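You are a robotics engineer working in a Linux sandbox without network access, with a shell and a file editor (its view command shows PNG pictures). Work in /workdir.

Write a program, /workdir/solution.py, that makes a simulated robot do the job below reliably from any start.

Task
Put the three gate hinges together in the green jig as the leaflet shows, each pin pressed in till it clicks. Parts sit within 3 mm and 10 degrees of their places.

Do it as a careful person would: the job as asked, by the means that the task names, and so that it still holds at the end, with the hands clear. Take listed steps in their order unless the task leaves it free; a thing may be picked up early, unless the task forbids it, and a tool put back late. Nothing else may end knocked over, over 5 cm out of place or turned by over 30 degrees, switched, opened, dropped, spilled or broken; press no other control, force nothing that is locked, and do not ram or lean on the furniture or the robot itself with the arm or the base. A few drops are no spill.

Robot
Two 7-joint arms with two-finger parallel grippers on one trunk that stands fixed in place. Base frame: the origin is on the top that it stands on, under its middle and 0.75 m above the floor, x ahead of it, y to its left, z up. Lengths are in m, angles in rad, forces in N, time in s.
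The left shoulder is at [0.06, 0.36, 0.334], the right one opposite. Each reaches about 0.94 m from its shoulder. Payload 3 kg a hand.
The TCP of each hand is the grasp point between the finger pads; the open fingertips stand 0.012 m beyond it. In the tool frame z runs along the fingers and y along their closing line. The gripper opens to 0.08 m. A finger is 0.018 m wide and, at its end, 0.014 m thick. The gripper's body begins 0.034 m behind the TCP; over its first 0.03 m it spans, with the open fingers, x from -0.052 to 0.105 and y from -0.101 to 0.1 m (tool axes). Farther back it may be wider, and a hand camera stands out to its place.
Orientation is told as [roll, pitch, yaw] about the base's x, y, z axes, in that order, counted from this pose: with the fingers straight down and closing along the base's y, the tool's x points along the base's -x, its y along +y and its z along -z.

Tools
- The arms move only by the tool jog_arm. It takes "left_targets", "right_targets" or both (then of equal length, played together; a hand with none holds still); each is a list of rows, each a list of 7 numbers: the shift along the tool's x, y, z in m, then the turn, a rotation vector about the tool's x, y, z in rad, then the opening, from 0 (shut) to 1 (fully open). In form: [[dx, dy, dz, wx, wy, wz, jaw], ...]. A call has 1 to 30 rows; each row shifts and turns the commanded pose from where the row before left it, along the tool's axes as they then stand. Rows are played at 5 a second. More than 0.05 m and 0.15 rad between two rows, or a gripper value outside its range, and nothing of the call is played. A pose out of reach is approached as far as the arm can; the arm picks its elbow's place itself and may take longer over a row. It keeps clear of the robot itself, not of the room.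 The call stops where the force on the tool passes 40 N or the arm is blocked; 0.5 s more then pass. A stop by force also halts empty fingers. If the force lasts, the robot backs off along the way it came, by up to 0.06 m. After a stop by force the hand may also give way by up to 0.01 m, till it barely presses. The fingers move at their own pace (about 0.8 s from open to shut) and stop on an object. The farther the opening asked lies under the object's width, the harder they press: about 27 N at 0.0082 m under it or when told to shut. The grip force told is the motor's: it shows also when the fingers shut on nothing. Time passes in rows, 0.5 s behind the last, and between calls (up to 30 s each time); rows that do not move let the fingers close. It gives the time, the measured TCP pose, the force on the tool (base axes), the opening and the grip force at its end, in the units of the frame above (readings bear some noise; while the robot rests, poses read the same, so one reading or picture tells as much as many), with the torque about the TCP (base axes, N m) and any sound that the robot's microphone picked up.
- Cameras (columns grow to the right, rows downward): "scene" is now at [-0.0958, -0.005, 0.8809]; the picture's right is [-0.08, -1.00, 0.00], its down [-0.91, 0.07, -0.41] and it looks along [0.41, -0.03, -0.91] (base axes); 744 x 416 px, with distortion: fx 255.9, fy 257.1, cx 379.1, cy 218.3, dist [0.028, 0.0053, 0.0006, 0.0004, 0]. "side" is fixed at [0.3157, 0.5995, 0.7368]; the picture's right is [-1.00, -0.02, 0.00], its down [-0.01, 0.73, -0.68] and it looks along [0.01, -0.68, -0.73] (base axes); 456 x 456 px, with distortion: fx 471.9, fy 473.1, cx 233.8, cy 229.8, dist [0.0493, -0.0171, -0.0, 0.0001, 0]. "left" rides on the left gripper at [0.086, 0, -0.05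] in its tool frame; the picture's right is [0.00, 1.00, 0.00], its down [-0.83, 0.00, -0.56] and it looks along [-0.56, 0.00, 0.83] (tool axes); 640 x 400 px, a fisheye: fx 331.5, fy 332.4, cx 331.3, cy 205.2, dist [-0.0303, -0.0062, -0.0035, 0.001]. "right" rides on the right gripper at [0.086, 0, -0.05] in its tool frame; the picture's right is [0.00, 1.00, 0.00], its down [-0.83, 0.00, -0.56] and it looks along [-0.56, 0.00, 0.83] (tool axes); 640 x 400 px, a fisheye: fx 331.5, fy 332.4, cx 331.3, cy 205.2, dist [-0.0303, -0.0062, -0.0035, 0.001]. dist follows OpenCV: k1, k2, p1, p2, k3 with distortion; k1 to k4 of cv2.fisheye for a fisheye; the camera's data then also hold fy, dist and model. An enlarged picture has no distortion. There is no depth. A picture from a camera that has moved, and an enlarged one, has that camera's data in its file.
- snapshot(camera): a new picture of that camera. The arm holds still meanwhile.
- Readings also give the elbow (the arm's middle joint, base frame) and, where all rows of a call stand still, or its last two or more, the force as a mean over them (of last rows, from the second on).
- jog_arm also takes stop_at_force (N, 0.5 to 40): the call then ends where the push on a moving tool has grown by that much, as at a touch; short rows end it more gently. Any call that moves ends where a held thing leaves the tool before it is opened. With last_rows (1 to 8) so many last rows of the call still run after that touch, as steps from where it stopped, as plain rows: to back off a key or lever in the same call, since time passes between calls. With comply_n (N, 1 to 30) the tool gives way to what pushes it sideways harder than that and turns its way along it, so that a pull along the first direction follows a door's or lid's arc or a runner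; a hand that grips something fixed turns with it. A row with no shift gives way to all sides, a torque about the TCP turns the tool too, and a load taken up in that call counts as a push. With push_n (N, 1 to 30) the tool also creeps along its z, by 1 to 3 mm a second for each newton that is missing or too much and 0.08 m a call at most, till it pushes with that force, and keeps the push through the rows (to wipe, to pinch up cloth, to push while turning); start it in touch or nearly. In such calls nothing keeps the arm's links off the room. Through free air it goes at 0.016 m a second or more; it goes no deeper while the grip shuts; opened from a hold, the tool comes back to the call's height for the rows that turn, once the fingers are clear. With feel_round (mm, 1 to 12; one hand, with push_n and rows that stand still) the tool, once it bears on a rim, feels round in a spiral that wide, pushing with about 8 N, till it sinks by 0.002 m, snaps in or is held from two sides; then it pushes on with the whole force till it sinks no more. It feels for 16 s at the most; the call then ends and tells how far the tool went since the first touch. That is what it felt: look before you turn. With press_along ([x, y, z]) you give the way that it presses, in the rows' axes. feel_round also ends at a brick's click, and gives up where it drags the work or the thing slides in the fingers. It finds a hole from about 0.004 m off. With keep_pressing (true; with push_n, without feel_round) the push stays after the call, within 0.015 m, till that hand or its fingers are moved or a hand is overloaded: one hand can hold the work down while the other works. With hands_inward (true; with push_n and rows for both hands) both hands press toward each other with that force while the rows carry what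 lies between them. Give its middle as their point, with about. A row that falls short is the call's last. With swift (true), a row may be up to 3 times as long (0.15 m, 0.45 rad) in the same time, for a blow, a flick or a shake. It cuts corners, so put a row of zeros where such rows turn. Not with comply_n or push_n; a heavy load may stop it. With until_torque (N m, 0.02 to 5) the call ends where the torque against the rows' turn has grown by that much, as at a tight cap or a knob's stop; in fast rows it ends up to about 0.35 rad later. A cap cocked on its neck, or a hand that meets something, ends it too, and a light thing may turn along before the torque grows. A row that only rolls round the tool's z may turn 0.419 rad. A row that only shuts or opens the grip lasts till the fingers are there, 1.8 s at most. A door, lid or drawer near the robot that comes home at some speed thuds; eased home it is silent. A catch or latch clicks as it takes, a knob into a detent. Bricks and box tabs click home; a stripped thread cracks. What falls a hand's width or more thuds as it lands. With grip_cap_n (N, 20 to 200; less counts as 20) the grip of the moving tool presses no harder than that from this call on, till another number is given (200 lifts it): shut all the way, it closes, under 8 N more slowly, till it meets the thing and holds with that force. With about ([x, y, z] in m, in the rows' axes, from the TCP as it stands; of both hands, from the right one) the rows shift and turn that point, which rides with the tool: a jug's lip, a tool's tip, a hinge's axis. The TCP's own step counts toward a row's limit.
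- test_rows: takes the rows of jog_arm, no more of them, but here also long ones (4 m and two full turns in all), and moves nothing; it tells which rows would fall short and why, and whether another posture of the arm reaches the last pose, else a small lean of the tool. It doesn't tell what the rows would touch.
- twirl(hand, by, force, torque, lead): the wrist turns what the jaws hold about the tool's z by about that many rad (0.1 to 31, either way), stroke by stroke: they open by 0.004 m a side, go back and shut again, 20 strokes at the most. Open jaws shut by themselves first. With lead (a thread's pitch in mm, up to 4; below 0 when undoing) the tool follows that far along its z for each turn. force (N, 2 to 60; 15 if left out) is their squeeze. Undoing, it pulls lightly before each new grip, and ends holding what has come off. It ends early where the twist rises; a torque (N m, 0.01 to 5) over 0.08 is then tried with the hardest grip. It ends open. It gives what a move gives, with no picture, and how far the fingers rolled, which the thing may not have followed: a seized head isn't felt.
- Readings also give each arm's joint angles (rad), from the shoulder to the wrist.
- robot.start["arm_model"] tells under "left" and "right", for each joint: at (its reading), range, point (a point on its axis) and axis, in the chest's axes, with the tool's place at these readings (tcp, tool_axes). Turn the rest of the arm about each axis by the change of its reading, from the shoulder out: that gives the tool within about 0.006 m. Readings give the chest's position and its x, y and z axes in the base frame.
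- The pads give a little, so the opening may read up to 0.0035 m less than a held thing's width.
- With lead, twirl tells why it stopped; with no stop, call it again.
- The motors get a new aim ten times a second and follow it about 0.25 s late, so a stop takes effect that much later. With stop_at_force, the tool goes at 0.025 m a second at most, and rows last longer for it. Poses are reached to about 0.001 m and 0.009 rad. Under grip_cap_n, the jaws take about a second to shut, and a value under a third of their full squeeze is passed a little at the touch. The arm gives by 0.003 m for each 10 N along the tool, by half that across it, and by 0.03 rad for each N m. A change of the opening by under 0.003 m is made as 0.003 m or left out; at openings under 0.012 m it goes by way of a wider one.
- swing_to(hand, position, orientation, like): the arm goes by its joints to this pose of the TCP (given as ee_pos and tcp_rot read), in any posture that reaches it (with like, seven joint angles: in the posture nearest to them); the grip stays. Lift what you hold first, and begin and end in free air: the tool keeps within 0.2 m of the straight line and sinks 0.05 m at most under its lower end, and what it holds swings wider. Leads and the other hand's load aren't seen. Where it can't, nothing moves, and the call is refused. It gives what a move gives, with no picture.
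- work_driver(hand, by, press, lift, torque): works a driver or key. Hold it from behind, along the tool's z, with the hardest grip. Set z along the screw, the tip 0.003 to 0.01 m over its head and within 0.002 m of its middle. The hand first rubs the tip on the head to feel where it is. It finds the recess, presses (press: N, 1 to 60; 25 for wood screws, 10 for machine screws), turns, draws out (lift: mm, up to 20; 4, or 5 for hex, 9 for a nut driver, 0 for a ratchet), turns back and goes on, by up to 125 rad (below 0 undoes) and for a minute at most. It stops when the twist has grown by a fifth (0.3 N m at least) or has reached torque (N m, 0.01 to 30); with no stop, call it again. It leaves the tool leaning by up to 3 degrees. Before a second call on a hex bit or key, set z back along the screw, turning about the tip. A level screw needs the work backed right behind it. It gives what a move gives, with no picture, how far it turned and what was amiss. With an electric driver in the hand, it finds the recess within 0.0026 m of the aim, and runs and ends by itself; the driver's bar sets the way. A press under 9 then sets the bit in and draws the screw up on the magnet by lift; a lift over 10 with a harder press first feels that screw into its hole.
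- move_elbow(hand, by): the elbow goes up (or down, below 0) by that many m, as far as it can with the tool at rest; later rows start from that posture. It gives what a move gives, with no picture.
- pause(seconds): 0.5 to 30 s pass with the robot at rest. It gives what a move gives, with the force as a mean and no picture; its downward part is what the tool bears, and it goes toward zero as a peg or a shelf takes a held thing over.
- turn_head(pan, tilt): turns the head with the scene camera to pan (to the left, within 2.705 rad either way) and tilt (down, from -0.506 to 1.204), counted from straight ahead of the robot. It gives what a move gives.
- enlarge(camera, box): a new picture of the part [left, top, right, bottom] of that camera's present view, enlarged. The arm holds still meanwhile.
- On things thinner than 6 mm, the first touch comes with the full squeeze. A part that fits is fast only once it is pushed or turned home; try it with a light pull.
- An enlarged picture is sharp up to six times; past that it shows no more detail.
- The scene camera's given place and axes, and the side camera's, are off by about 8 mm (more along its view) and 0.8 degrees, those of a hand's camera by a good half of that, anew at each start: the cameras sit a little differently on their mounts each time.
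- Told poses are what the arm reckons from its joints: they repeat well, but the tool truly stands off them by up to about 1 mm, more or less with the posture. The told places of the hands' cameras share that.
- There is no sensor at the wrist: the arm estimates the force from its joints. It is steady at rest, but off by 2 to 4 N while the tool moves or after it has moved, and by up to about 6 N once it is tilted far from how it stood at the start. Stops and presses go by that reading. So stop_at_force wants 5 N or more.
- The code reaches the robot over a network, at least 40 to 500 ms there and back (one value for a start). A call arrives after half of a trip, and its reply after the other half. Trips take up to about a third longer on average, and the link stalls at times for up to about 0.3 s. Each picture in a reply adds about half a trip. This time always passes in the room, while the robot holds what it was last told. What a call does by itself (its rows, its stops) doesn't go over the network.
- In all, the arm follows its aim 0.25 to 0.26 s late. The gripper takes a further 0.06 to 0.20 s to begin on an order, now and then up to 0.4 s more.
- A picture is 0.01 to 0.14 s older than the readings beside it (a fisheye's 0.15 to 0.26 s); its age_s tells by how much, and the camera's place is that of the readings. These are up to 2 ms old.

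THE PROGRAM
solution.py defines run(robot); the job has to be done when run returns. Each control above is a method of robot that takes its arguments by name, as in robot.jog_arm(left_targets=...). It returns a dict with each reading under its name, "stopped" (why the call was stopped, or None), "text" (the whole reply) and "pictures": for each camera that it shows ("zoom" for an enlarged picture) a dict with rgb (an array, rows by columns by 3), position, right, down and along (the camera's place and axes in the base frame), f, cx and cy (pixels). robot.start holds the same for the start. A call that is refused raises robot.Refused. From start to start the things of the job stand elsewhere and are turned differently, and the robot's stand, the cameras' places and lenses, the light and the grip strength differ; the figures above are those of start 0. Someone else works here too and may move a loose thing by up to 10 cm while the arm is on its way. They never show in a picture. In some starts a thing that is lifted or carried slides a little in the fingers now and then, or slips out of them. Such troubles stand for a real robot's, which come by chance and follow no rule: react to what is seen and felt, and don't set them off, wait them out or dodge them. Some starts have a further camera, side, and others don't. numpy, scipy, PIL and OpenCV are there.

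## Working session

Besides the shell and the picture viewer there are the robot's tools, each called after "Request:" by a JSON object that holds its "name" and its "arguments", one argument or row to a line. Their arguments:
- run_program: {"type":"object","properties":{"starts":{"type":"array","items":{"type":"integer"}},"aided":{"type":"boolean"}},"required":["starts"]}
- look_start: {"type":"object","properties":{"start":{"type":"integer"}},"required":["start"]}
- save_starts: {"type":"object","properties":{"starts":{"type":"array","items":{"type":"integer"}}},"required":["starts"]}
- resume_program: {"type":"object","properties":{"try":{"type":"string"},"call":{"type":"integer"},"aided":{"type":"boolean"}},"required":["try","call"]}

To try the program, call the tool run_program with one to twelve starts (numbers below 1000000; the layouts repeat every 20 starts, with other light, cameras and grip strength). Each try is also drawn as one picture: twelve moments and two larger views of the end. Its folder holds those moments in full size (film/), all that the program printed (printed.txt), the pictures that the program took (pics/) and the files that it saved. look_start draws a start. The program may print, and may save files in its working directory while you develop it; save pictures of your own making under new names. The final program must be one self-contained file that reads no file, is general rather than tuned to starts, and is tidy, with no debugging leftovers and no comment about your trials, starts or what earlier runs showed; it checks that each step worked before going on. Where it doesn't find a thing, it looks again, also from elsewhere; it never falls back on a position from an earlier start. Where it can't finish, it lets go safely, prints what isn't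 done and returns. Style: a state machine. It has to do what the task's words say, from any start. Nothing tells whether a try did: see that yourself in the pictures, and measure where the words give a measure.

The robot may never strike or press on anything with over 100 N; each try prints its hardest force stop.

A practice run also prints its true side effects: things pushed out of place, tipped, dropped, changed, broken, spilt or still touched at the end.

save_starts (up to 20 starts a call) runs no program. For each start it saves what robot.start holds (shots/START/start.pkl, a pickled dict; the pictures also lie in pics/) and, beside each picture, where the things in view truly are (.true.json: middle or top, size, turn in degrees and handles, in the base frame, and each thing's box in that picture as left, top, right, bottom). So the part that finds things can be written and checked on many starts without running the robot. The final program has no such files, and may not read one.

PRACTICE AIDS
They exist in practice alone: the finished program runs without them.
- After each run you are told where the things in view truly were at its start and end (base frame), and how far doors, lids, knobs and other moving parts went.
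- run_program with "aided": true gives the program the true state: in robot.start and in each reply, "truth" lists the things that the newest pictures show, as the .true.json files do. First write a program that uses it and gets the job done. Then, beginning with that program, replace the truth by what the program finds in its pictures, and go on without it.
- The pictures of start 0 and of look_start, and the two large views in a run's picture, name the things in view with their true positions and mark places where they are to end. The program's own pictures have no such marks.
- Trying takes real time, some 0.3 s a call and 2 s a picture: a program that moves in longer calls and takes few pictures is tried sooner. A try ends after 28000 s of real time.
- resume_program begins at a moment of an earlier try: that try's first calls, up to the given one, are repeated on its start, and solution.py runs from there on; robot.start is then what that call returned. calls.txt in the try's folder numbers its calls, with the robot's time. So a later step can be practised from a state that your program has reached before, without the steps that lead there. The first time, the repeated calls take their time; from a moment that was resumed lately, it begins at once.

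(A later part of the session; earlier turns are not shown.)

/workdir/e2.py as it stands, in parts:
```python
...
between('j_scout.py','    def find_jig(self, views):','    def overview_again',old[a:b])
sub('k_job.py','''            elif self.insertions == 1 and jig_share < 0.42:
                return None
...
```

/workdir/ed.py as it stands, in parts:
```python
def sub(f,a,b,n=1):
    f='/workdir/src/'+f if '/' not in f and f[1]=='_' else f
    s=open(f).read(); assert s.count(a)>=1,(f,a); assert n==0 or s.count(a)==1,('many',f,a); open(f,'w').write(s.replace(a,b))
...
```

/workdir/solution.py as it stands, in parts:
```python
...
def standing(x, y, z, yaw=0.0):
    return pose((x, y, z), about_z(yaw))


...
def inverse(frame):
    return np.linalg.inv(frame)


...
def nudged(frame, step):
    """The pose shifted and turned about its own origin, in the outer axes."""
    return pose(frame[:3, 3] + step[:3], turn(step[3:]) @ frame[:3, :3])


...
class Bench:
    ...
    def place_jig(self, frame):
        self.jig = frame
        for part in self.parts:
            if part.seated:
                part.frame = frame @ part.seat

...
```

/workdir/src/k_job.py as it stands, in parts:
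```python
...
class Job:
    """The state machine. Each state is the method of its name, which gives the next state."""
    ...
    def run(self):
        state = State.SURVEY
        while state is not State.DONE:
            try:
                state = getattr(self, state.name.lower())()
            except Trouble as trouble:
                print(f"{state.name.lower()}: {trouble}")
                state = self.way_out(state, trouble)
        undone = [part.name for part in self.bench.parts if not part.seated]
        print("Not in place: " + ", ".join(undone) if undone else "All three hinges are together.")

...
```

```bash
cd /workdir && cat > e3.py <<'E'
from ed import *
sub('k_job.py','''            except Trouble as trouble:
                print(f"{state''','''            except (Trouble, ValueError) as trouble:
                print(f"{state''')
E
PYTHONPATH=. python3 e3.py; cat > fault2.py <<'E'

_done=set()
def _once(tag):
    if tag in _done: return False
    _done.add(tag); print('!! FAULT',tag,_JOB.rig.robot.n); return True
_ca,_ins,_insert=Job.carry,Job.inspect,Job.insert
def _carry2(self):
    p,b=self.part,self.bench
    if p.name=='large lower leaf' and _once('jig moved'): b.place_jig(nudged(b.jig,np.array([.02,.05,0,0,0,.2])))
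    if p.name=='large pin' and _once('jig pitch'): b.place_jig(b.jig@standing(0,.085,0))
    return _ca(self)
def _insert2(self):
    if self.part.name=='medium upper leaf' and _once('turned'):
        self.goal=self.goal@self.held@standing(0,0,0,.3)@inverse(self.held)
    return _insert(self)
def _inspect2(self):
    if _once('jig moved at the end'): self.bench.place_jig(nudged(self.bench.jig,np.array([-.02,-.05,0,0,0,-.2])))
    return _ins(self)
Job.carry,Job.inspect,Job.insert=_carry2,_inspect2,_insert2
E
./build.sh src/[a-k]_*.py; python3 - <<'E'
import ast,re,collections
s=open('/workdir/solution.py').read(); t=ast.parse(s)
c=collections.Counter(re.findall(r'[A-Za-z_]\w*',s)); names=set()
for n in ast.walk(t):
    if isinstance(n,(ast.FunctionDef,ast.ClassDef)): names.add(n.name)
    if isinstance(n,ast.Name) and isinstance(n.ctx,ast.Store): names.add(n.id)
    if isinstance(n,ast.Attribute) and isinstance(n.ctx,ast.Store): names.add(n.attr)
    if isinstance(n,ast.alias): names.add(n.asname or n.name)
print([n for n in names if c[n]<2])
for f in ast.walk(t):
    if isinstance(f,ast.FunctionDef):
        st={n.id for n in ast.walk(f) if isinstance(n,ast.Name) and isinstance(n.ctx,ast.Store)}|{a.arg for a in f.args.args}; ld={n.id for n in ast.walk(f) if isinstance(n,ast.Name) and isinstance(n.ctx,ast.Load)}
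        u=st-ld-{'_','self'}
        if u: print(f.name,u)
L=[len(l) for l in s.split('\n')]; print(len(L),max(L),sum(l>120 for l in L))
E
./dev.sh spy3.py fault2.py; cat rec2.sh; cat ends.py
```

```text
['set_down', 'back_off', 'next_part', 'approach', 'check', 'carry', 'inspect', 'let_go', 'slide_board', 'release', 'tamp', 'grasp']
2287 133 27
#!/bin/bash
for d in "$@"; do W=200 ./rec.sh $d | grep -v -E '^# held|^changes' | sed -E 's/^carry: forced drop of/\nDROP/; s/^look ([0-9]+) \[[^]]*\] (q[-.0-9]+) at\[ ?([-.0-9]+) +([-.0-9]+) +([-.0-9]+) *\] lean([0-9]+) TRUE.* t([0-9]+)/L\1 \2 (\3 \4 \5) \6\/\7/; s/^grip ([0-9]+) (.) (w[0-9]+) at\[[^]]*\] (a[0-9]+) pick([0-9]+) roll[-0-9]+/G\2 \3 \4 p\5/; s/ ->lean([0-9]+) slant.*/>\1/' | awk '/^$/{printf "\n";next}{printf "%s; ",$0}'; echo; done
"""judge pasted-free: summary per run from printed.txt"""
import sys,re,glob
for d in sys.argv[1:]:
    t=open(d+'/printed.txt').read(); out=[]
    part=''
    for l in t.split('\n'):
        if l.startswith('====='): part=' '.join(l.split('[')[0].split()[1:]).replace(' leaf','')
        m=re.match(r'# see_held \[([^\]]*)\] q ([\d.]+)',l)
        if m:
            v=[float(x) for x in m.group(1).replace('|',' ').split()]
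            if max(map(abs,v[:3]))>2.2 or max(map(abs,v[3:]))>3 or float(m.group(2))<.4: out.append(f'{part} held[{m.group(1)}] q{m.group(2)}')
        elif re.match(r'[a-z_]+: |The |Not in|All three|Traceback|\w+Error',l): out.append(l[:110])
        elif re.match(r'-- (tamp|search|set_down|let_go|slide)',l) or l.startswith('!!'): out.append(l[3:])
        elif l.startswith('# miss') and 'False' in l: out.append(part+l[1:])
        elif 'passed its limit' in l: out.append(part+' '+re.search(r'at \d+ N',l).group(0))
    n=t.count('-- find_parts')
    print(d[5:],f'find x{n}' if n>1 else '','; '.join(out)[:int(__import__('os').environ.get('W',900))])
```

Request:
{"name": "run_program", "arguments": {
  "starts": [11,14],
  "aided": true
}}

```text
start 11: the program ran to its end; ended at 580 s after 471 calls; force stops 0; side effects: none; picture: runs/031_start11/film.png
truly, at the start (base frame, m): hinge jig middle [0.256, -0.017, 0.014], turned -54.0 degrees; small lower leaf middle [0.236, 0.205, 0.032], turned -95.0 degrees; small nylon washer middle [0.263, -0.377, 0.023], turned -104.0 degrees; small upper leaf middle [0.382, 0.332, 0.039], turned -95.0 degrees; medium lower leaf middle [0.253, 0.344, 0.036], turned -95.0 degrees; medium nylon washer middle [0.291, -0.261, 0.023], turned -104.0 degrees; medium upper leaf middle [0.372, 0.262, 0.043], turned -95.0 degrees; large lower leaf middle [0.25, 0.274, 0.039], turned -95.0 degrees; large nylon washer middle [0.277, -0.319, 0.023], turned -104.0 degrees; large upper leaf middle [0.362, 0.193, 0.048], turned -95.0 degrees; small hinge pin middle [0.355, -0.338, 0.037], turned -14.0 degrees; medium hinge pin middle [0.341, -0.396, 0.037], turned -14.0 degrees; large hinge pin middle [0.369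, -0.279, 0.037], turned -14.0 degrees; hinge leaflet middle [0.57, -0.075, 0.133], turned -84.0 degrees; hinge pin board middle [0.316, -0.328, 0.014], turned -104.0 degrees; hinge leaf board middle [0.307, 0.268, 0.006], turned -95.0 degrees
truly, at the end (base frame, m): hinge jig middle [0.256, -0.017, 0.014], turned -54.0 degrees; small lower leaf middle [0.212, 0.056, 0.033], turned -54.0 degrees; small nylon washer middle [0.195, 0.044, 0.057], turned -86.0 degrees; small upper leaf middle [0.177, 0.031, 0.086], turned -55.0 degrees; medium lower leaf middle [0.264, -0.012, 0.037], turned -54.0 degrees; medium nylon washer middle [0.245, -0.025, 0.064], turned -87.0 degrees; medium upper leaf middle [0.224, -0.04, 0.098], turned -55.0 degrees; large lower leaf middle [0.317, -0.079, 0.04], turned -54.0 degrees; large nylon washer middle [0.295, -0.095, 0.071], turned -86.0 degrees; large upper leaf middle [0.271, -0.112, 0.109], turned -54.0 degrees; small hinge pin middle [0.195, 0.043, 0.058], turned -19.0 degrees; medium hinge pin middle [0.245, -0.026, 0.065], turned -17.0 degrees; large hinge pin middle [0.294, -0.095, 0.072], turned -176.0 degrees

start 14: the program ran to its end; ended at 566 s after 477 calls; force stops 0; side effects: none; picture: runs/031_start14/film.png
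truly, at the start (base frame, m): hinge jig middle [0.288, -0.007, 0.014], turned 140.0 degrees; small lower leaf middle [0.251, 0.18, 0.032], turned -90.0 degrees; small nylon washer middle [0.197, -0.336, 0.023], turned -115.0 degrees; small upper leaf middle [0.384, 0.32, 0.039], turned -90.0 degrees; medium lower leaf middle [0.254, 0.32, 0.036], turned -90.0 degrees; medium nylon washer middle [0.248, -0.227, 0.023], turned -115.0 degrees; medium upper leaf middle [0.38, 0.25, 0.043], turned -90.0 degrees; large lower leaf middle [0.258, 0.25, 0.039], turned -90.0 degrees; large nylon washer middle [0.223, -0.281, 0.023], turned -115.0 degrees; large upper leaf middle [0.377, 0.18, 0.048], turned -90.0 degrees; small hinge pin middle [0.295, -0.315, 0.037], turned -25.0 degrees; medium hinge pin middle [0.27, -0.37, 0.037], turned -25.0 degrees; large hinge pin middle [0.321, -0.261, 0.037], turned -25.0 degrees; hinge leaflet middle [0.569, -0.09, 0.133], turned -82.0 degrees; hinge leaf board middle [0.315, 0.25, 0.006], turned -90.0 degrees
truly, at the end (base frame, m): hinge jig middle [0.288, -0.007, 0.014], turned 140.0 degrees; small lower leaf middle [0.349, -0.067, 0.033], turned 140.0 degrees; small nylon washer middle [0.362, -0.052, 0.057], turned -125.0 degrees; small upper leaf middle [0.377, -0.035, 0.086], turned 140.0 degrees; medium lower leaf middle [0.282, -0.015, 0.037], turned 141.0 degrees; medium nylon washer middle [0.298, 0.004, 0.064], turned -105.0 degrees; medium upper leaf middle [0.314, 0.024, 0.098], turned 140.0 degrees; large lower leaf middle [0.215, 0.037, 0.04], turned 140.0 degrees; large nylon washer middle [0.232, 0.059, 0.071], turned -85.0 degrees; large upper leaf middle [0.251, 0.08, 0.109], turned 140.0 degrees; small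 hinge pin middle [0.363, -0.051, 0.058], turned -15.0 degrees; medium hinge pin middle [0.298, 0.004, 0.065], turned 6.0 degrees; large hinge pin middle [0.233, 0.059, 0.072], turned 3.0 degrees
```

```bash
cd /workdir && python3 ends.py runs/031*; for r in runs/031*; do grep -E -A14 '!! FAULT (jig|turned)' $r/printed.txt | grep -E '^(#|!!|--)' | cut -c1-110; echo; done
```

```text
031_start11  FAULT jig moved 149; FAULT jig pitch 238; FAULT turned 381; The medium upper leaf does not sit as it should.; search; look 400 [ 0.22 -0.04] q0.58 at[ 0.23  -0.046  0.099] lean0 TRUE [0.23, -0.045, 0.098] t1; grip 400 r w24 at[ 0  0 44] a0 pick0 roll0; FAULT jig moved at the end 443; All three hinges are together.
031_start14  FAULT jig moved 151; FAULT jig pitch 242; slide_board; FAULT turned 388; The medium upper leaf does not sit as it should.; search; look 407 [0.31 0.02] q0.61 at[0.307 0.028 0.098] lean0 TRUE [0.307, 0.028, 0.098] t2; grip 407 l w24 at[ 0  0 44] a0 pick0 roll0; FAULT jig moved at the end 449; All three hinges are together.
!! FAULT jig moved 149
-- carry
# see_held [0.2 0.0 0.0 | -0.0 0.2 0.0] q 0.61 5
# see_socket [-0.3 0.2 -0.0 | 0.0 0.0 -0.0] q 0.09
--
!! FAULT jig pitch 238
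-- carry
# see_held [-1.9 -0.0 -0.0 | 0.1 -2.5 0.0] q 0.78 5
# see_socket [1.6 -0.0 -0.0 | 0.0 0.0 0.1] q 0.34
# find_jig [-0.9 -0.4 1.9 | -0.0 -0.0 -0.2] q 0.53
--
!! FAULT turned 381
-- insert
# miss [0.3 0.2 -0.3 | -0.0 0.1 -0.1] True
-- release
-- check
# see_socket [0.7 0.1 0.4 | -0.0 -0.0 0.1] q 0.58
-- search
--
!! FAULT jig moved at the end 443
-- inspect
# see_socket [-0.1 0.5 0.0 | 0.0 0.0 -0.0] q 0.07
# find_jig [-1.7 1.1 1.1 | -0.0 -0.0 -0.2] q 0.44
# find_jig [-2.3 1.2 2.7 | -0.0 -0.0 -0.1] q 0.48

!! FAULT jig moved 151
-- carry
# see_held [0.2 0.1 -0.1 | -0.4 0.4 0.0] q 0.57 5
# see_socket [-0.2 -0.0 -0.0 | -0.0 -0.0 -0.0] q 0.15
--
!! FAULT jig pitch 242
-- carry
# see_held [0.0 -0.2 -0.0 | 0.2 -0.1 -0.0] q 0.79 5
# see_socket [1.7 -0.6 0.1 | 0.0 0.0 0.0] q 0.24
--
!! FAULT turned 388
-- insert
# miss [-0.2 -1.0 -0.3 | -0.0 0.0 0.0] True
-- release
-- check
# see_socket [1.5 -0.2 0.1 | 0.0 0.0 0.0] q 0.66
# blade_shows [-0.0 0.0 0.0 | 0.0 0.0 -0.0] q 0.16
-- search
--
!! FAULT jig moved at the end 449
-- inspect
# see_socket [0.1 -0.1 0.0 | -0.0 -0.0 0.0] q 0.05
# find_jig [1.6 -0.8 0.4 | -0.0 0.0 -0.3] q 0.25
# find_jig [0.0 0.5 1.2 | -0.0 -0.0 -0.1] q 0.27
```

```bash
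cd /workdir && awk 'length>120{print FILENAME":"FNR": "$0}' src/[a-k]_*.py; cat src/c_kin.py src/d_space.py src/f_shape.py
```

```text
src/f_shape.py:69:             extra.edges.append(np.c_[centre + radius * (near * toward + np.sqrt(1 - near ** 2) * out), np.cross(toward, out)])
src/g_things.py:180:         return known and apart(frame, self.home) < 5 * MM and abs(frame[2, 3] - self.store_level) < 2.5 * MM and lean_of(frame) < 0.1
src/g_things.py:208:         up = max(axes[:, 2], -axes[:, 2], *[axes @ stable[2] for stable in self.stable_axes(True)], key=lambda way: way[2])
src/g_things.py:287:                         for out in (self.radius + 15 * MM, self.reach - 11 * MM) for side in (180, 0) for lean in (0, -10, 10)]
src/g_things.py:299:                  for (out, spin), level, lean in product(holds, levels, all_round((0, 15, 30, 40, 45, 50, 55, 60, 65, 75, 90)))]
src/g_things.py:301:         return grips + [Grip(0.0, self.length, [pose((out, 0, middle), about_z(spin) @ turn((side * np.pi / 2, 0, 0)))], line)
src/g_things.py:307:         gaps = [difference(tool, grip.tools[0]) / ((0.015,) * 3 + (0.3,) * 3) for side, tool in self.bad_grips if side == hand]
src/g_things.py:374:             boxes += [block(self.jig, (x - 0.018, y - 0.018, 0), (x + 0.05, y + 0.018, SOCKET_TOP - 3 * MM)) for x, y in SOCKETS]
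src/g_things.py:384:         solids = [(self.jig_shape, self.jig), (solid(LEAFLET_SLAB), self.leaflet @ LEAFLET_FACE), *self.screens(near, without)]
src/h_sweep.py:31:         image = sample(cv2.GaussianBlur(view.image, (0, 0), 0.3 * max(1.0, grain * view.focal[0] / self.eye[2])), pixels)
src/h_sweep.py:81:         sights = [self.shown.take(down, 0).take(across, 1).view(np.uint8) for down, across in zip(rows[::9], columns[::9])]
src/h_sweep.py:93:             merit, sight = np.sum([plan.tally(shape, shifted(rest, middle), x - middle[0], y - middle[1]) for plan in near], 0)
src/h_sweep.py:127:             step, share = settle([trace], lambda values: [into @ nudged(frame, values)], np.zeros(6), np.maximum(spreads, 1e-6))
src/h_sweep.py:146:         merit = 2 * cv2.boxFilter(turned, -1, size, normalize=False) - cv2.boxFilter(turned, -1, size + 8, normalize=False)
src/i_pilot.py:16:     found = [postures(hand, tool, 90) if gap > GAP_THINGS + LEAST_SLACK else np.zeros((0, 7)) for tool, gap in zip(tools, gaps)]
src/i_pilot.py:79:                 if Space(OTHER[stance.hand], self.rig.joints(stance.hand), [], finger_balls(FULL_OPENING)).slack(stance.park) < 0:
src/i_pilot.py:107:         return self.view_of(hand, self.rig.call("enlarge", camera=hand, box=[int(value) for value in box])["pictures"]["zoom"])
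src/i_regrip.py:82:     odd = list(filter(None, (relief.fitted(grip) for grip in part.odd_grips() if slant(part.frame @ grip.tools[0]) < 1)))
src/j_scout.py:28:     """1 if the view shows the mouth of a bore in the part's top end, -1 if that end is plain, 0 if it is not in sight."""
src/j_scout.py:68:     fits = [level_fit(seed) for seed in (part.lost_at, part.home) if seed is not None and apart(seed, pose(place)) < 0.06]
src/j_scout.py:79:         moves += [part.flipped(move) for move in moves] if part.reach else [pose((0, by * MM, 0)) for by in (-9, -4, 4, 9)]
src/j_scout.py:182:             views = [eyes.close(hand, apply(frame, rectangle(-0.035, 0.04, y - 0.02, y + 0.02, 0.02))) for y in SOCKETS[::2, 1]]
src/j_scout.py:236:             gain = new.percent[(..., *new.cells(places))] - maximum_filter(old.percent, (1, 3, 3))[(..., *old.cells(places))]
src/k_job.py:155:                 there = self.pilot.stances(hand, [bench.jig @ part.seat @ tool for tool in grip.tools], part.depth + LOOK_GAP,
src/k_job.py:188:             tilt = 0.004 if np.abs(difference(part.plainest(part.frame), part.levelled(part.frame))).max() < 0.03 else 0.03
src/k_job.py:310:         jig, share = locate([view], bench.jig_shape, bench.jig, (1.5 * MM, 1.5 * MM, 0.7 * MM, 0.003, 0.003, 0.005), screens)
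src/k_job.py:329:             spreads = (0.6 * MM, 0.6 * MM, (1.5 if base.kind == "pin" else 0.4) * MM, 0.01, 0.01, 0.02 * (base.reach > 0))


# ---------------------------------------------------------------- arm model

LINK_A = (0, 0, 0, 0.0825, -0.0825, 0, 0.088)
LINK_D = (0.333, 0, 0.316, 0, 0.384, 0, 0)
LINK_TWIST = turn(np.outer((0, -1, 1, 1, -1, 1, 1), (np.pi / 2, 0, 0)))
TOOL_LENGTH = 0.207
ARM_FOOT = {"left": np.array([0.06, 0.36, 0.001]), "right": np.array([0.06, -0.36, 0.001])}
JOINT_SIGN = {"left": np.array([-1, 1, -1, -1, -1, -1, -1]), "right": np.array([1, 1, 1, -1, 1, -1, 1])}
JOINT_ZERO = {"left": np.array([0, 0, 0, 0, 0, np.pi, -np.pi / 4]),
              "right": np.array([0, 0, 0, 0, 0, np.pi, np.pi / 4])}
JOINT_LOW = np.array([-2.862, -1.727, -2.862, 0.105, -2.862, -0.575, -3.647])
JOINT_HIGH = np.array([2.862, 1.727, 2.862, 3.036, 2.862, 3.124, 2.076])

# Balls (x, y, z, radius) that cover the seven links and the gripper's body.
LINK_BALLS = (
    [(0, -.075, 0, .055), (0, -.03, 0, .058), (0, -.04, -.06, .055), (0, -.015, -.11, .057), (0, 0, -.16, .057)],
    [(0, 0, .03, .058), (0, 0, .075, .055), (0, -.06, .04, .055), (0, -.11, .015, .057), (0, -.16, 0, .057)],
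    [(0, 0, -.1, .057), (.02, .01, -.055, .055), (.0825, .06, 0, .053), (.0825, .025, 0, .055)],
    [(0, 0, .025, .055), (0, 0, .06, .053), (-.0825, .1, 0, .056), (-.06, .055, .015, .054)],
    [(0, 0, -.22, .056), (0, .035, -.18, .045), (0, .07, -.13, .036), (0, .085, -.09, .034),
     (0, .09, -.05, .036), (0, .08, 0, .048), (0, .04, 0, .048)],
    [(0, 0, .005, .049), (.045, 0, .005, .047), (.088, .04, 0, .043), (.088, -.01, 0, .045)],
    [(0, 0, .075, .044), (.04, .04, .083, .026), (.058, .058, .083, .022)],
    [(0, y, -.088, .031) for y in (-.074, -.037, 0, .037, .074)]
    + [(0, y, -.058, .024) for y in (-.08, -.053, -.027, 0, .027, .053, .08)]
    + [(0, -.091, -.046, .014), (0, .091, -.046, .014), (-.029, 0, -.058, .024), (.029, 0, -.058, .024)]
    + [(.096, -.012, -.045, .009), (.096, .012, -.045, .009), (.093, 0, -.064, .02), (.06, 0, -.075, .018)],
)
BALL_LINK = np.array([link for link, balls in enumerate(LINK_BALLS, 1) for _ in balls])
BALLS = np.array([ball for balls in LINK_BALLS for ball in balls])


def link_frames(hand, joints):
    """Frames of the foot, the links and the tool, for each row of joint angles."""
    angles = np.atleast_2d(joints) * JOINT_SIGN[hand] + JOINT_ZERO[hand]
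    frames = np.tile(pose(ARM_FOOT[hand]), (len(angles), 9, 1, 1))
    step = np.tile(np.eye(4), (len(angles), 1, 1))
    for i, twist in enumerate(LINK_TWIST):
        step[:, :3, :3] = twist @ about_z(angles[:, i])
        step[:, :3, 3] = twist @ (LINK_A[i], 0, LINK_D[i])
        frames[:, i + 1] = frames[:, i] @ step
    frames[:, 8] = frames[:, 7] @ standing(0, 0, TOOL_LENGTH, np.pi - JOINT_ZERO[hand][6])
    return frames


def postures(hand, tool, count=72):
    """Joint angles that put the tool at a pose, sampled along the last joint."""
    sign, zero = JOINT_SIGN[hand], JOINT_ZERO[hand]
    t7 = np.linspace(JOINT_LOW[6], JOINT_HIGH[6], count) * sign[6] + zero[6]
    axes6 = tool[:3, :3] @ about_z(zero[6] - np.pi) @ transposed(LINK_TWIST[6] @ about_z(t7))
    wrist = tool[:3, 3] - TOOL_LENGTH * tool[:3, 2] - LINK_A[6] * axes6[:, :, 0]
    back = np.einsum("nji,nj->ni", axes6, ARM_FOOT[hand] + LINK_D[0] * UP - wrist)
    upper, fore = np.hypot(LINK_D[2], LINK_A[3]), np.hypot(LINK_D[4], LINK_A[3])
    cosine = (upper ** 2 + fore ** 2 - (back ** 2).sum(1)) / (2 * upper * fore)
    t4 = (np.arccos(np.clip(cosine, -1, 1)) - np.pi
          - np.arctan2(LINK_A[3], LINK_D[2]) - np.arctan2(LINK_A[3], LINK_D[4]))
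    elbow = LINK_TWIST[3] @ about_z(t4)
    shoulder = np.einsum("nji,j->ni", elbow, (-LINK_A[3], 0, -LINK_D[2])) - (LINK_A[4], LINK_D[4], 0)
    sine = back[:, 2] / shoulder[:, 0]
    reached = (np.abs(cosine) < 1) & (np.abs(sine) < 1)
    middle, found = (JOINT_LOW + JOINT_HIGH) / 2, []
    first = np.arcsin(np.clip(sine, -1, 1))
    for t5 in (first, np.pi - first):
        t6 = np.arctan2(shoulder[:, 1], shoulder[:, 0] * np.cos(t5)) - np.arctan2(back[:, 1], back[:, 0])
        axes3 = axes6 @ transposed(elbow @ LINK_TWIST[4] @ about_z(t5) @ LINK_TWIST[5] @ about_z(t6))
        for side in (1, -1):
            t1 = np.arctan2(side * axes3[:, 1, 2], side * axes3[:, 0, 2])
            t2 = side * np.arccos(np.clip(axes3[:, 2, 2], -1, 1))
            t3 = np.arctan2(side * axes3[:, 2, 1], -side * axes3[:, 2, 0])
            joints = wrap((np.stack([t1, t2, t3, t4, t5, t6, t7], 1) - zero) * sign - middle) + middle
            found.append(joints[reached & (joint_room(joints) > 0)])
    return np.concatenate(found)


def joint_room(joints):
    return np.minimum(joints - JOINT_LOW, JOINT_HIGH - joints).min(-1)


def tool_rates(hand, frames):
    """How fast each joint shifts and turns the tool."""
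    axes = frames[:, 1:8, :3, 2] * JOINT_SIGN[hand][:, None]
    return np.concatenate([np.cross(axes, frames[:, 8:, :3, 3] - frames[:, 1:8, :3, 3]), axes], 2)


def agility(hand, frames):
    """How far the arm is from a singular posture."""
    rates = tool_rates(hand, frames)
    return np.sqrt(np.abs(np.linalg.eigvalsh(transposed(rates) @ rates)[:, 0]))


def glide(hand, joints, goals):
    """Postures along straight tool moves (one goal for each row of joints), by least joint motion."""
    joints = np.atleast_2d(joints)
    goals = np.broadcast_to(goals, (len(joints), 4, 4))

    def gap(tools):
        twist = Rotation.from_matrix(goals[:, :3, :3] @ transposed(tools[:, :3, :3])).as_rotvec()
        return np.c_[goals[:, :3, 3] - tools[:, :3, 3], twist]

    steps = 2 + int((np.abs(gap(link_frames(hand, joints)[:, 8])) / ((0.01,) * 3 + (0.1,) * 3)).max())
    track = [joints]
    for left in [*range(steps, 0, -1), 1]:
        frames = link_frames(hand, track[-1])
        rates = tool_rates(hand, frames)
        weights = np.linalg.solve(transposed(rates) @ rates + 1e-6 * np.eye(6), gap(frames[:, 8])[..., None] / left)
        track.append(track[-1] + (rates @ weights)[..., 0])
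    return np.stack(track, 1)


# ---------------------------------------------------------------- free space

SELF_PAIRS = np.nonzero((BALL_LINK[:, None] <= 2) & (BALL_LINK[None] >= 5)
                        | (BALL_LINK[:, None] == 5) & (BALLS[:, None, 2] < -0.1) & (BALL_LINK[None] == 8))
MOVING = BALL_LINK >= 3
GAP_ROBOT, GAP_THINGS, GAP_JOINT = 0.023, 0.004, 0.04

# Near a singular posture, or folded with its elbow far out, the robot takes ways of its own, blind to the room.
LEAST_AGILITY = 0.03
FOLDED_OUTWARD = np.array([2.8, 1.05, 0.42])

# The robot keeps a wide sleeve round each forearm free of the other arm and of the head's mast.
SLEEVE = np.array([(0, 0, z, 0.122) for z in (0, -0.06, -0.12, -0.19, -0.26)])
FOOT_DRUM, FOOT_RADIUS = (0.052, 0.36, 0.124), 0.094
MAST = np.linspace((0, 0, 0.1, -0.006), (-0.07, 0, 0.6, -0.006), 10)


def block(frame, low, high):
    """An obstacle: a box between two corners in the given frame."""
    low, high = np.array(low, float), np.array(high, float)
    return frame @ pose((low + high) / 2), (high - low) / 2


FIXTURES = [
    block(pose(), (-2, -2, -1), (2, 2, 0)),
    block(pose(), (-0.11, -0.024, 0), (0.074, 0.024, 0.097)),
    block(pose(), (-0.05, -0.05, 0), (0.05, 0.05, 0.05)),
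    block(pose((0, 0, 0.09), turn((0, -0.14, 0))), (-0.025, -0.025, 0), (0.025, 0.025, 0.9)),
    block(pose((-0.1, 0, 0.9)), (-0.08, -0.1, -0.08), (0.08, 0.1, 0.1)),
]


def finger_balls(opening):
    """Balls that cover the fingers; none without an opening."""
    if opening is None:
        return np.zeros((0, 4))
    return np.array([(0, side * (opening / 2 + out), z, radius) for side in (-1, 1)
                     for out, z, radius in ((.007, -.001, .009), (.009, -.012, .011), (.016, -.025, .013))])


def ball_places(frames, links, balls):
    frames = frames[:, links]
    return np.einsum("nkij,kj->nki", frames[..., :3, :3], balls[:, :3]) + frames[..., :3, 3]


def box_gaps(places, radii, boxes):
    """Least distance between balls and boxes, for each row of places."""
    least = np.full(len(places), np.inf)
    for frame, half in boxes:
        outside = np.abs((places - frame[:3, 3]) @ frame[:3, :3]) - half
        gaps = np.linalg.norm(np.maximum(outside, 0), axis=2) + np.minimum(outside.max(2), 0) - radii
        least = np.minimum(least, gaps.min(1))
    return least


def ball_gaps(places, radii, balls):
    """Least distance between moving balls and fixed ones, for each row of places."""
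    squares = (places ** 2).sum(2)[..., None] + (balls[:, :3] ** 2).sum(1) - 2 * places @ balls[:, :3].T
    return ((np.sqrt(np.abs(squares)) - balls[:, 3]).min(2) - radii).min(1)


def foot_gaps(places, radii):
    """Least distance between balls and the drums that the robot keeps free round the feet of its arms."""
    out = np.hypot(places[..., 0] - FOOT_DRUM[0], np.abs(places[..., 1]) - FOOT_DRUM[1]) - FOOT_RADIUS
    return (np.hypot(np.maximum(out, 0), np.maximum(places[..., 2] - FOOT_DRUM[2], 0)) - radii).min(1)


class Space:
    """Where one arm may go while the other stands still; without other_joints, as if that were away.

    extra are the balls that ride on the tool: its fingers and its load. A bolder arm goes nearer to things."""

    def __init__(self, hand, other_joints, boxes, extra, boldness=3.0):
        self.hand, self.boxes, self.extra, self.boldness = hand, FIXTURES + boxes, extra, boldness
        self.other = MAST
        if other_joints is not None:
            frames = link_frames(OTHER[hand], other_joints)
            links, balls = np.r_[BALL_LINK, [5] * len(SLEEVE), 8], np.r_[BALLS, SLEEVE, [(0, 0, 0, 0.06)]]
            self.other = np.r_[MAST, np.c_[ball_places(frames, links, balls)[0], balls[:, 3]]]

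    def slack(self, joints):
        """How much more room than needed each posture leaves (below 0: too little)."""
        joints = np.atleast_2d(joints)
        frames = link_frames(self.hand, joints)
        places, radii = ball_places(frames, BALL_LINK, BALLS), BALLS[:, 3]
        a, b = SELF_PAIRS
        own = (np.linalg.norm(places[:, a] - places[:, b], axis=2) - radii[a] - radii[b]).min(1)
        feet = foot_gaps(places[:, MOVING], radii[MOVING])
        places = np.concatenate([places[:, MOVING], ball_places(frames, [8] * len(self.extra), self.extra)], 1)
        radii = np.r_[radii[MOVING], self.extra[:, 3]]
        arms = ball_gaps(places, radii, self.other)
        sleeve = ball_gaps(ball_places(frames, [5] * len(SLEEVE), SLEEVE), SLEEVE[:, 3], self.other)
        things = box_gaps(places, radii, self.boxes)
        return np.min([np.min([own, feet, arms, sleeve], axis=0) - GAP_ROBOT, self.boldness * (things - GAP_THINGS),
                       0.25 * (joint_room(joints) - GAP_JOINT), agility(self.hand, frames) - LEAST_AGILITY,
                       0.25 * (FOLDED_OUTWARD - joints[:, 3:6] * (1, -1, 1)).max(1)], axis=0)

    def route(self, start, goal, tries=2400):
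        """Postures between which the joints may move straight; None where there is no way."""
        ends = np.array([start, goal])
        end_slack = self.slack(ends)
        end_tools = link_frames(self.hand, ends)[:, 8, :3, 3]

        def clear(way):
            away = np.linalg.norm(link_frames(self.hand, way)[:, None, 8, :3, 3] - end_tools, axis=2)
            wanted = np.minimum((end_slack - 0.002 + 0.1 * away).min(1), 0.012)
            return self.slack(way) >= wanted

        def straight(a, b):
            way = np.linspace(a, b, 3 + int(np.abs(b - a) @ (12, 12, 12, 12, 6, 6, 4)))
            return clear(way[1::4]).all() and clear(way).all()

        def length(way):
            return (np.linalg.norm(np.diff(way, axis=0) * (1, 1, 1, 1, .6, .6, .3), axis=1) + 0.1).sum()

        if straight(start, goal):
            return [goal]
        random, trees, ways = np.random.default_rng(0), ([[start]], [[goal]]), []
        shares = random.uniform(size=(tries, 1)) + random.normal(size=(tries, 7)) * random.uniform(0, 0.6, (tries, 1))
        strays = random.normal(size=(tries, 7)) * random.uniform(0.04, np.linspace(0.25, 1, tries))[:, None]
        vias = start + (goal - start) * np.clip(shares, 0, 1) + strays
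        for via in (via for batch in np.array_split(vias, 24) for via in batch[clear(batch)]):
            links = []
            for tree in trees:
                nearest = tree[:1] + sorted(tree[1:], key=lambda way: length([way[-1], via]))[:3]
                link = next((way + [via] for way in nearest if straight(way[-1], via)), None)
                if link:
                    tree.append(link)
                    links.append(link)
            if len(links) == 2:
                ways.append(links[0] + links[1][-2::-1])
            if len(ways) >= 8:
                break
        if not ways:
            return None
        way, i = min(ways, key=length), 1
        while i < len(way) - 1:
            if straight(way[i - 1], way[i + 1]):
                del way[i]
            else:
                i += 1
        return way[1:]


# ---------------------------------------------------------------- shapes

RAY_STEPS = np.geomspace(0.001, 0.16, 44)


class Shape:
    """The edges and the solid pieces of a thing, in its own frame.

    Seen side on, rings show as short strokes: they get fewer points then, and the sides of rods get more."""

    def __init__(self, side_on=False):
        self.edges, self.solids, self.rods, self.balls = [], [], [], []
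        self.ring_thinning, self.side_count = (3, 28) if side_on else (1, 12)

    def line(self, a, b, count=12):
        a, b = np.array(a, float), np.array(b, float)
        self.edges.append(np.c_[np.linspace(a, b, count + 2)[1:-1], np.tile(unit(b - a), (count, 1))])

    def frame(self, corners, count=12):
        for a, b in zip(corners, np.roll(corners, 1, 0)):
            self.line(a, b, count)

    def ring(self, radius, z, centre=(0, 0), gap=0.0, count=48):
        count //= self.ring_thinning
        angle = gap + (np.arange(count) + 0.5) * 2 * (np.pi - gap) / count
        out = np.c_[np.cos(angle), np.sin(angle), 0 * angle]
        self.edges.append(np.c_[(*centre, z) + radius * out, np.cross(UP, out)])

    def hole(self, centre, radius, count=14):
        """The rim of a hole that runs along y."""
        out = turn(np.outer(np.arange(count) * 2 * np.pi / count, (0, 1, 0))) @ UP
        self.edges.append(np.c_[centre + radius * out, np.cross((0, 1, 0), out)])

    def slab(self, low, high):
        def inside(points, margin):
            return np.all([(axis > a - margin) & (axis < b + margin) for axis, a, b in zip(points, low, high)], axis=0)
        self.solids.append(inside)

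    def rod(self, radius, low, high, centre=(0, 0), bore=-1.0, outlined=True):
        def inside(points, margin):
            x, y, z = points
            out = np.sqrt((x - centre[0]) ** 2 + (y - centre[1]) ** 2)
            return (out < radius + margin) & (out > bore - margin) & (z > low - margin) & (z < high + margin)
        self.solids.append(inside)
        if outlined:
            self.rods.append((radius, low, high, np.array(centre)))

    def ball(self, radius, z):
        def inside(points, margin):
            return points[0] ** 2 + points[1] ** 2 + (points[2] - z) ** 2 < (radius + margin) ** 2
        self.solids.append(inside)
        self.balls.append((radius, z * UP))

    def outline(self, eye):
        """Points and directions of the edges, with the silhouettes seen from eye."""
        extra = Shape()
        for radius, low, high, centre in self.rods:
            dx, dy = eye[:2] - centre
            spread = np.arccos(min(1.0, radius / np.hypot(dx, dy)))
            for angle in np.arctan2(dy, dx) + np.array([-spread, spread]):
                side = centre + radius * np.array([np.cos(angle), np.sin(angle)])
                extra.line((*side, low), (*side, high), self.side_count)
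        for radius, centre in self.balls:
            toward, near = unit(eye - centre), radius / np.linalg.norm(eye - centre)
            across = unit(np.cross(toward, (0.01, 0.02, 1)))
            out = turn(np.outer(np.arange(40) * np.pi / 20, toward)) @ across
            extra.edges.append(np.c_[centre + radius * (near * toward + np.sqrt(1 - near ** 2) * out), np.cross(toward, out)])
        edges = np.concatenate(self.edges + extra.edges)
        return edges[:, :3], edges[:, 3:]

    def holds(self, points, margin=0.0):
        """Which points lie in this shape, grown by margin."""
        axes, held = np.ascontiguousarray(np.moveaxis(points, -1, 0)), np.zeros(points.shape[:-1], bool)
        for inside in self.solids:
            held |= inside(axes, margin)
        return held

    def hides(self, points, eye, margin):
        """Which points lie behind this shape, grown by margin."""
        return self.holds(points[:, None] + unit(eye - points)[:, None] * RAY_STEPS[:, None], margin).any(1)
```

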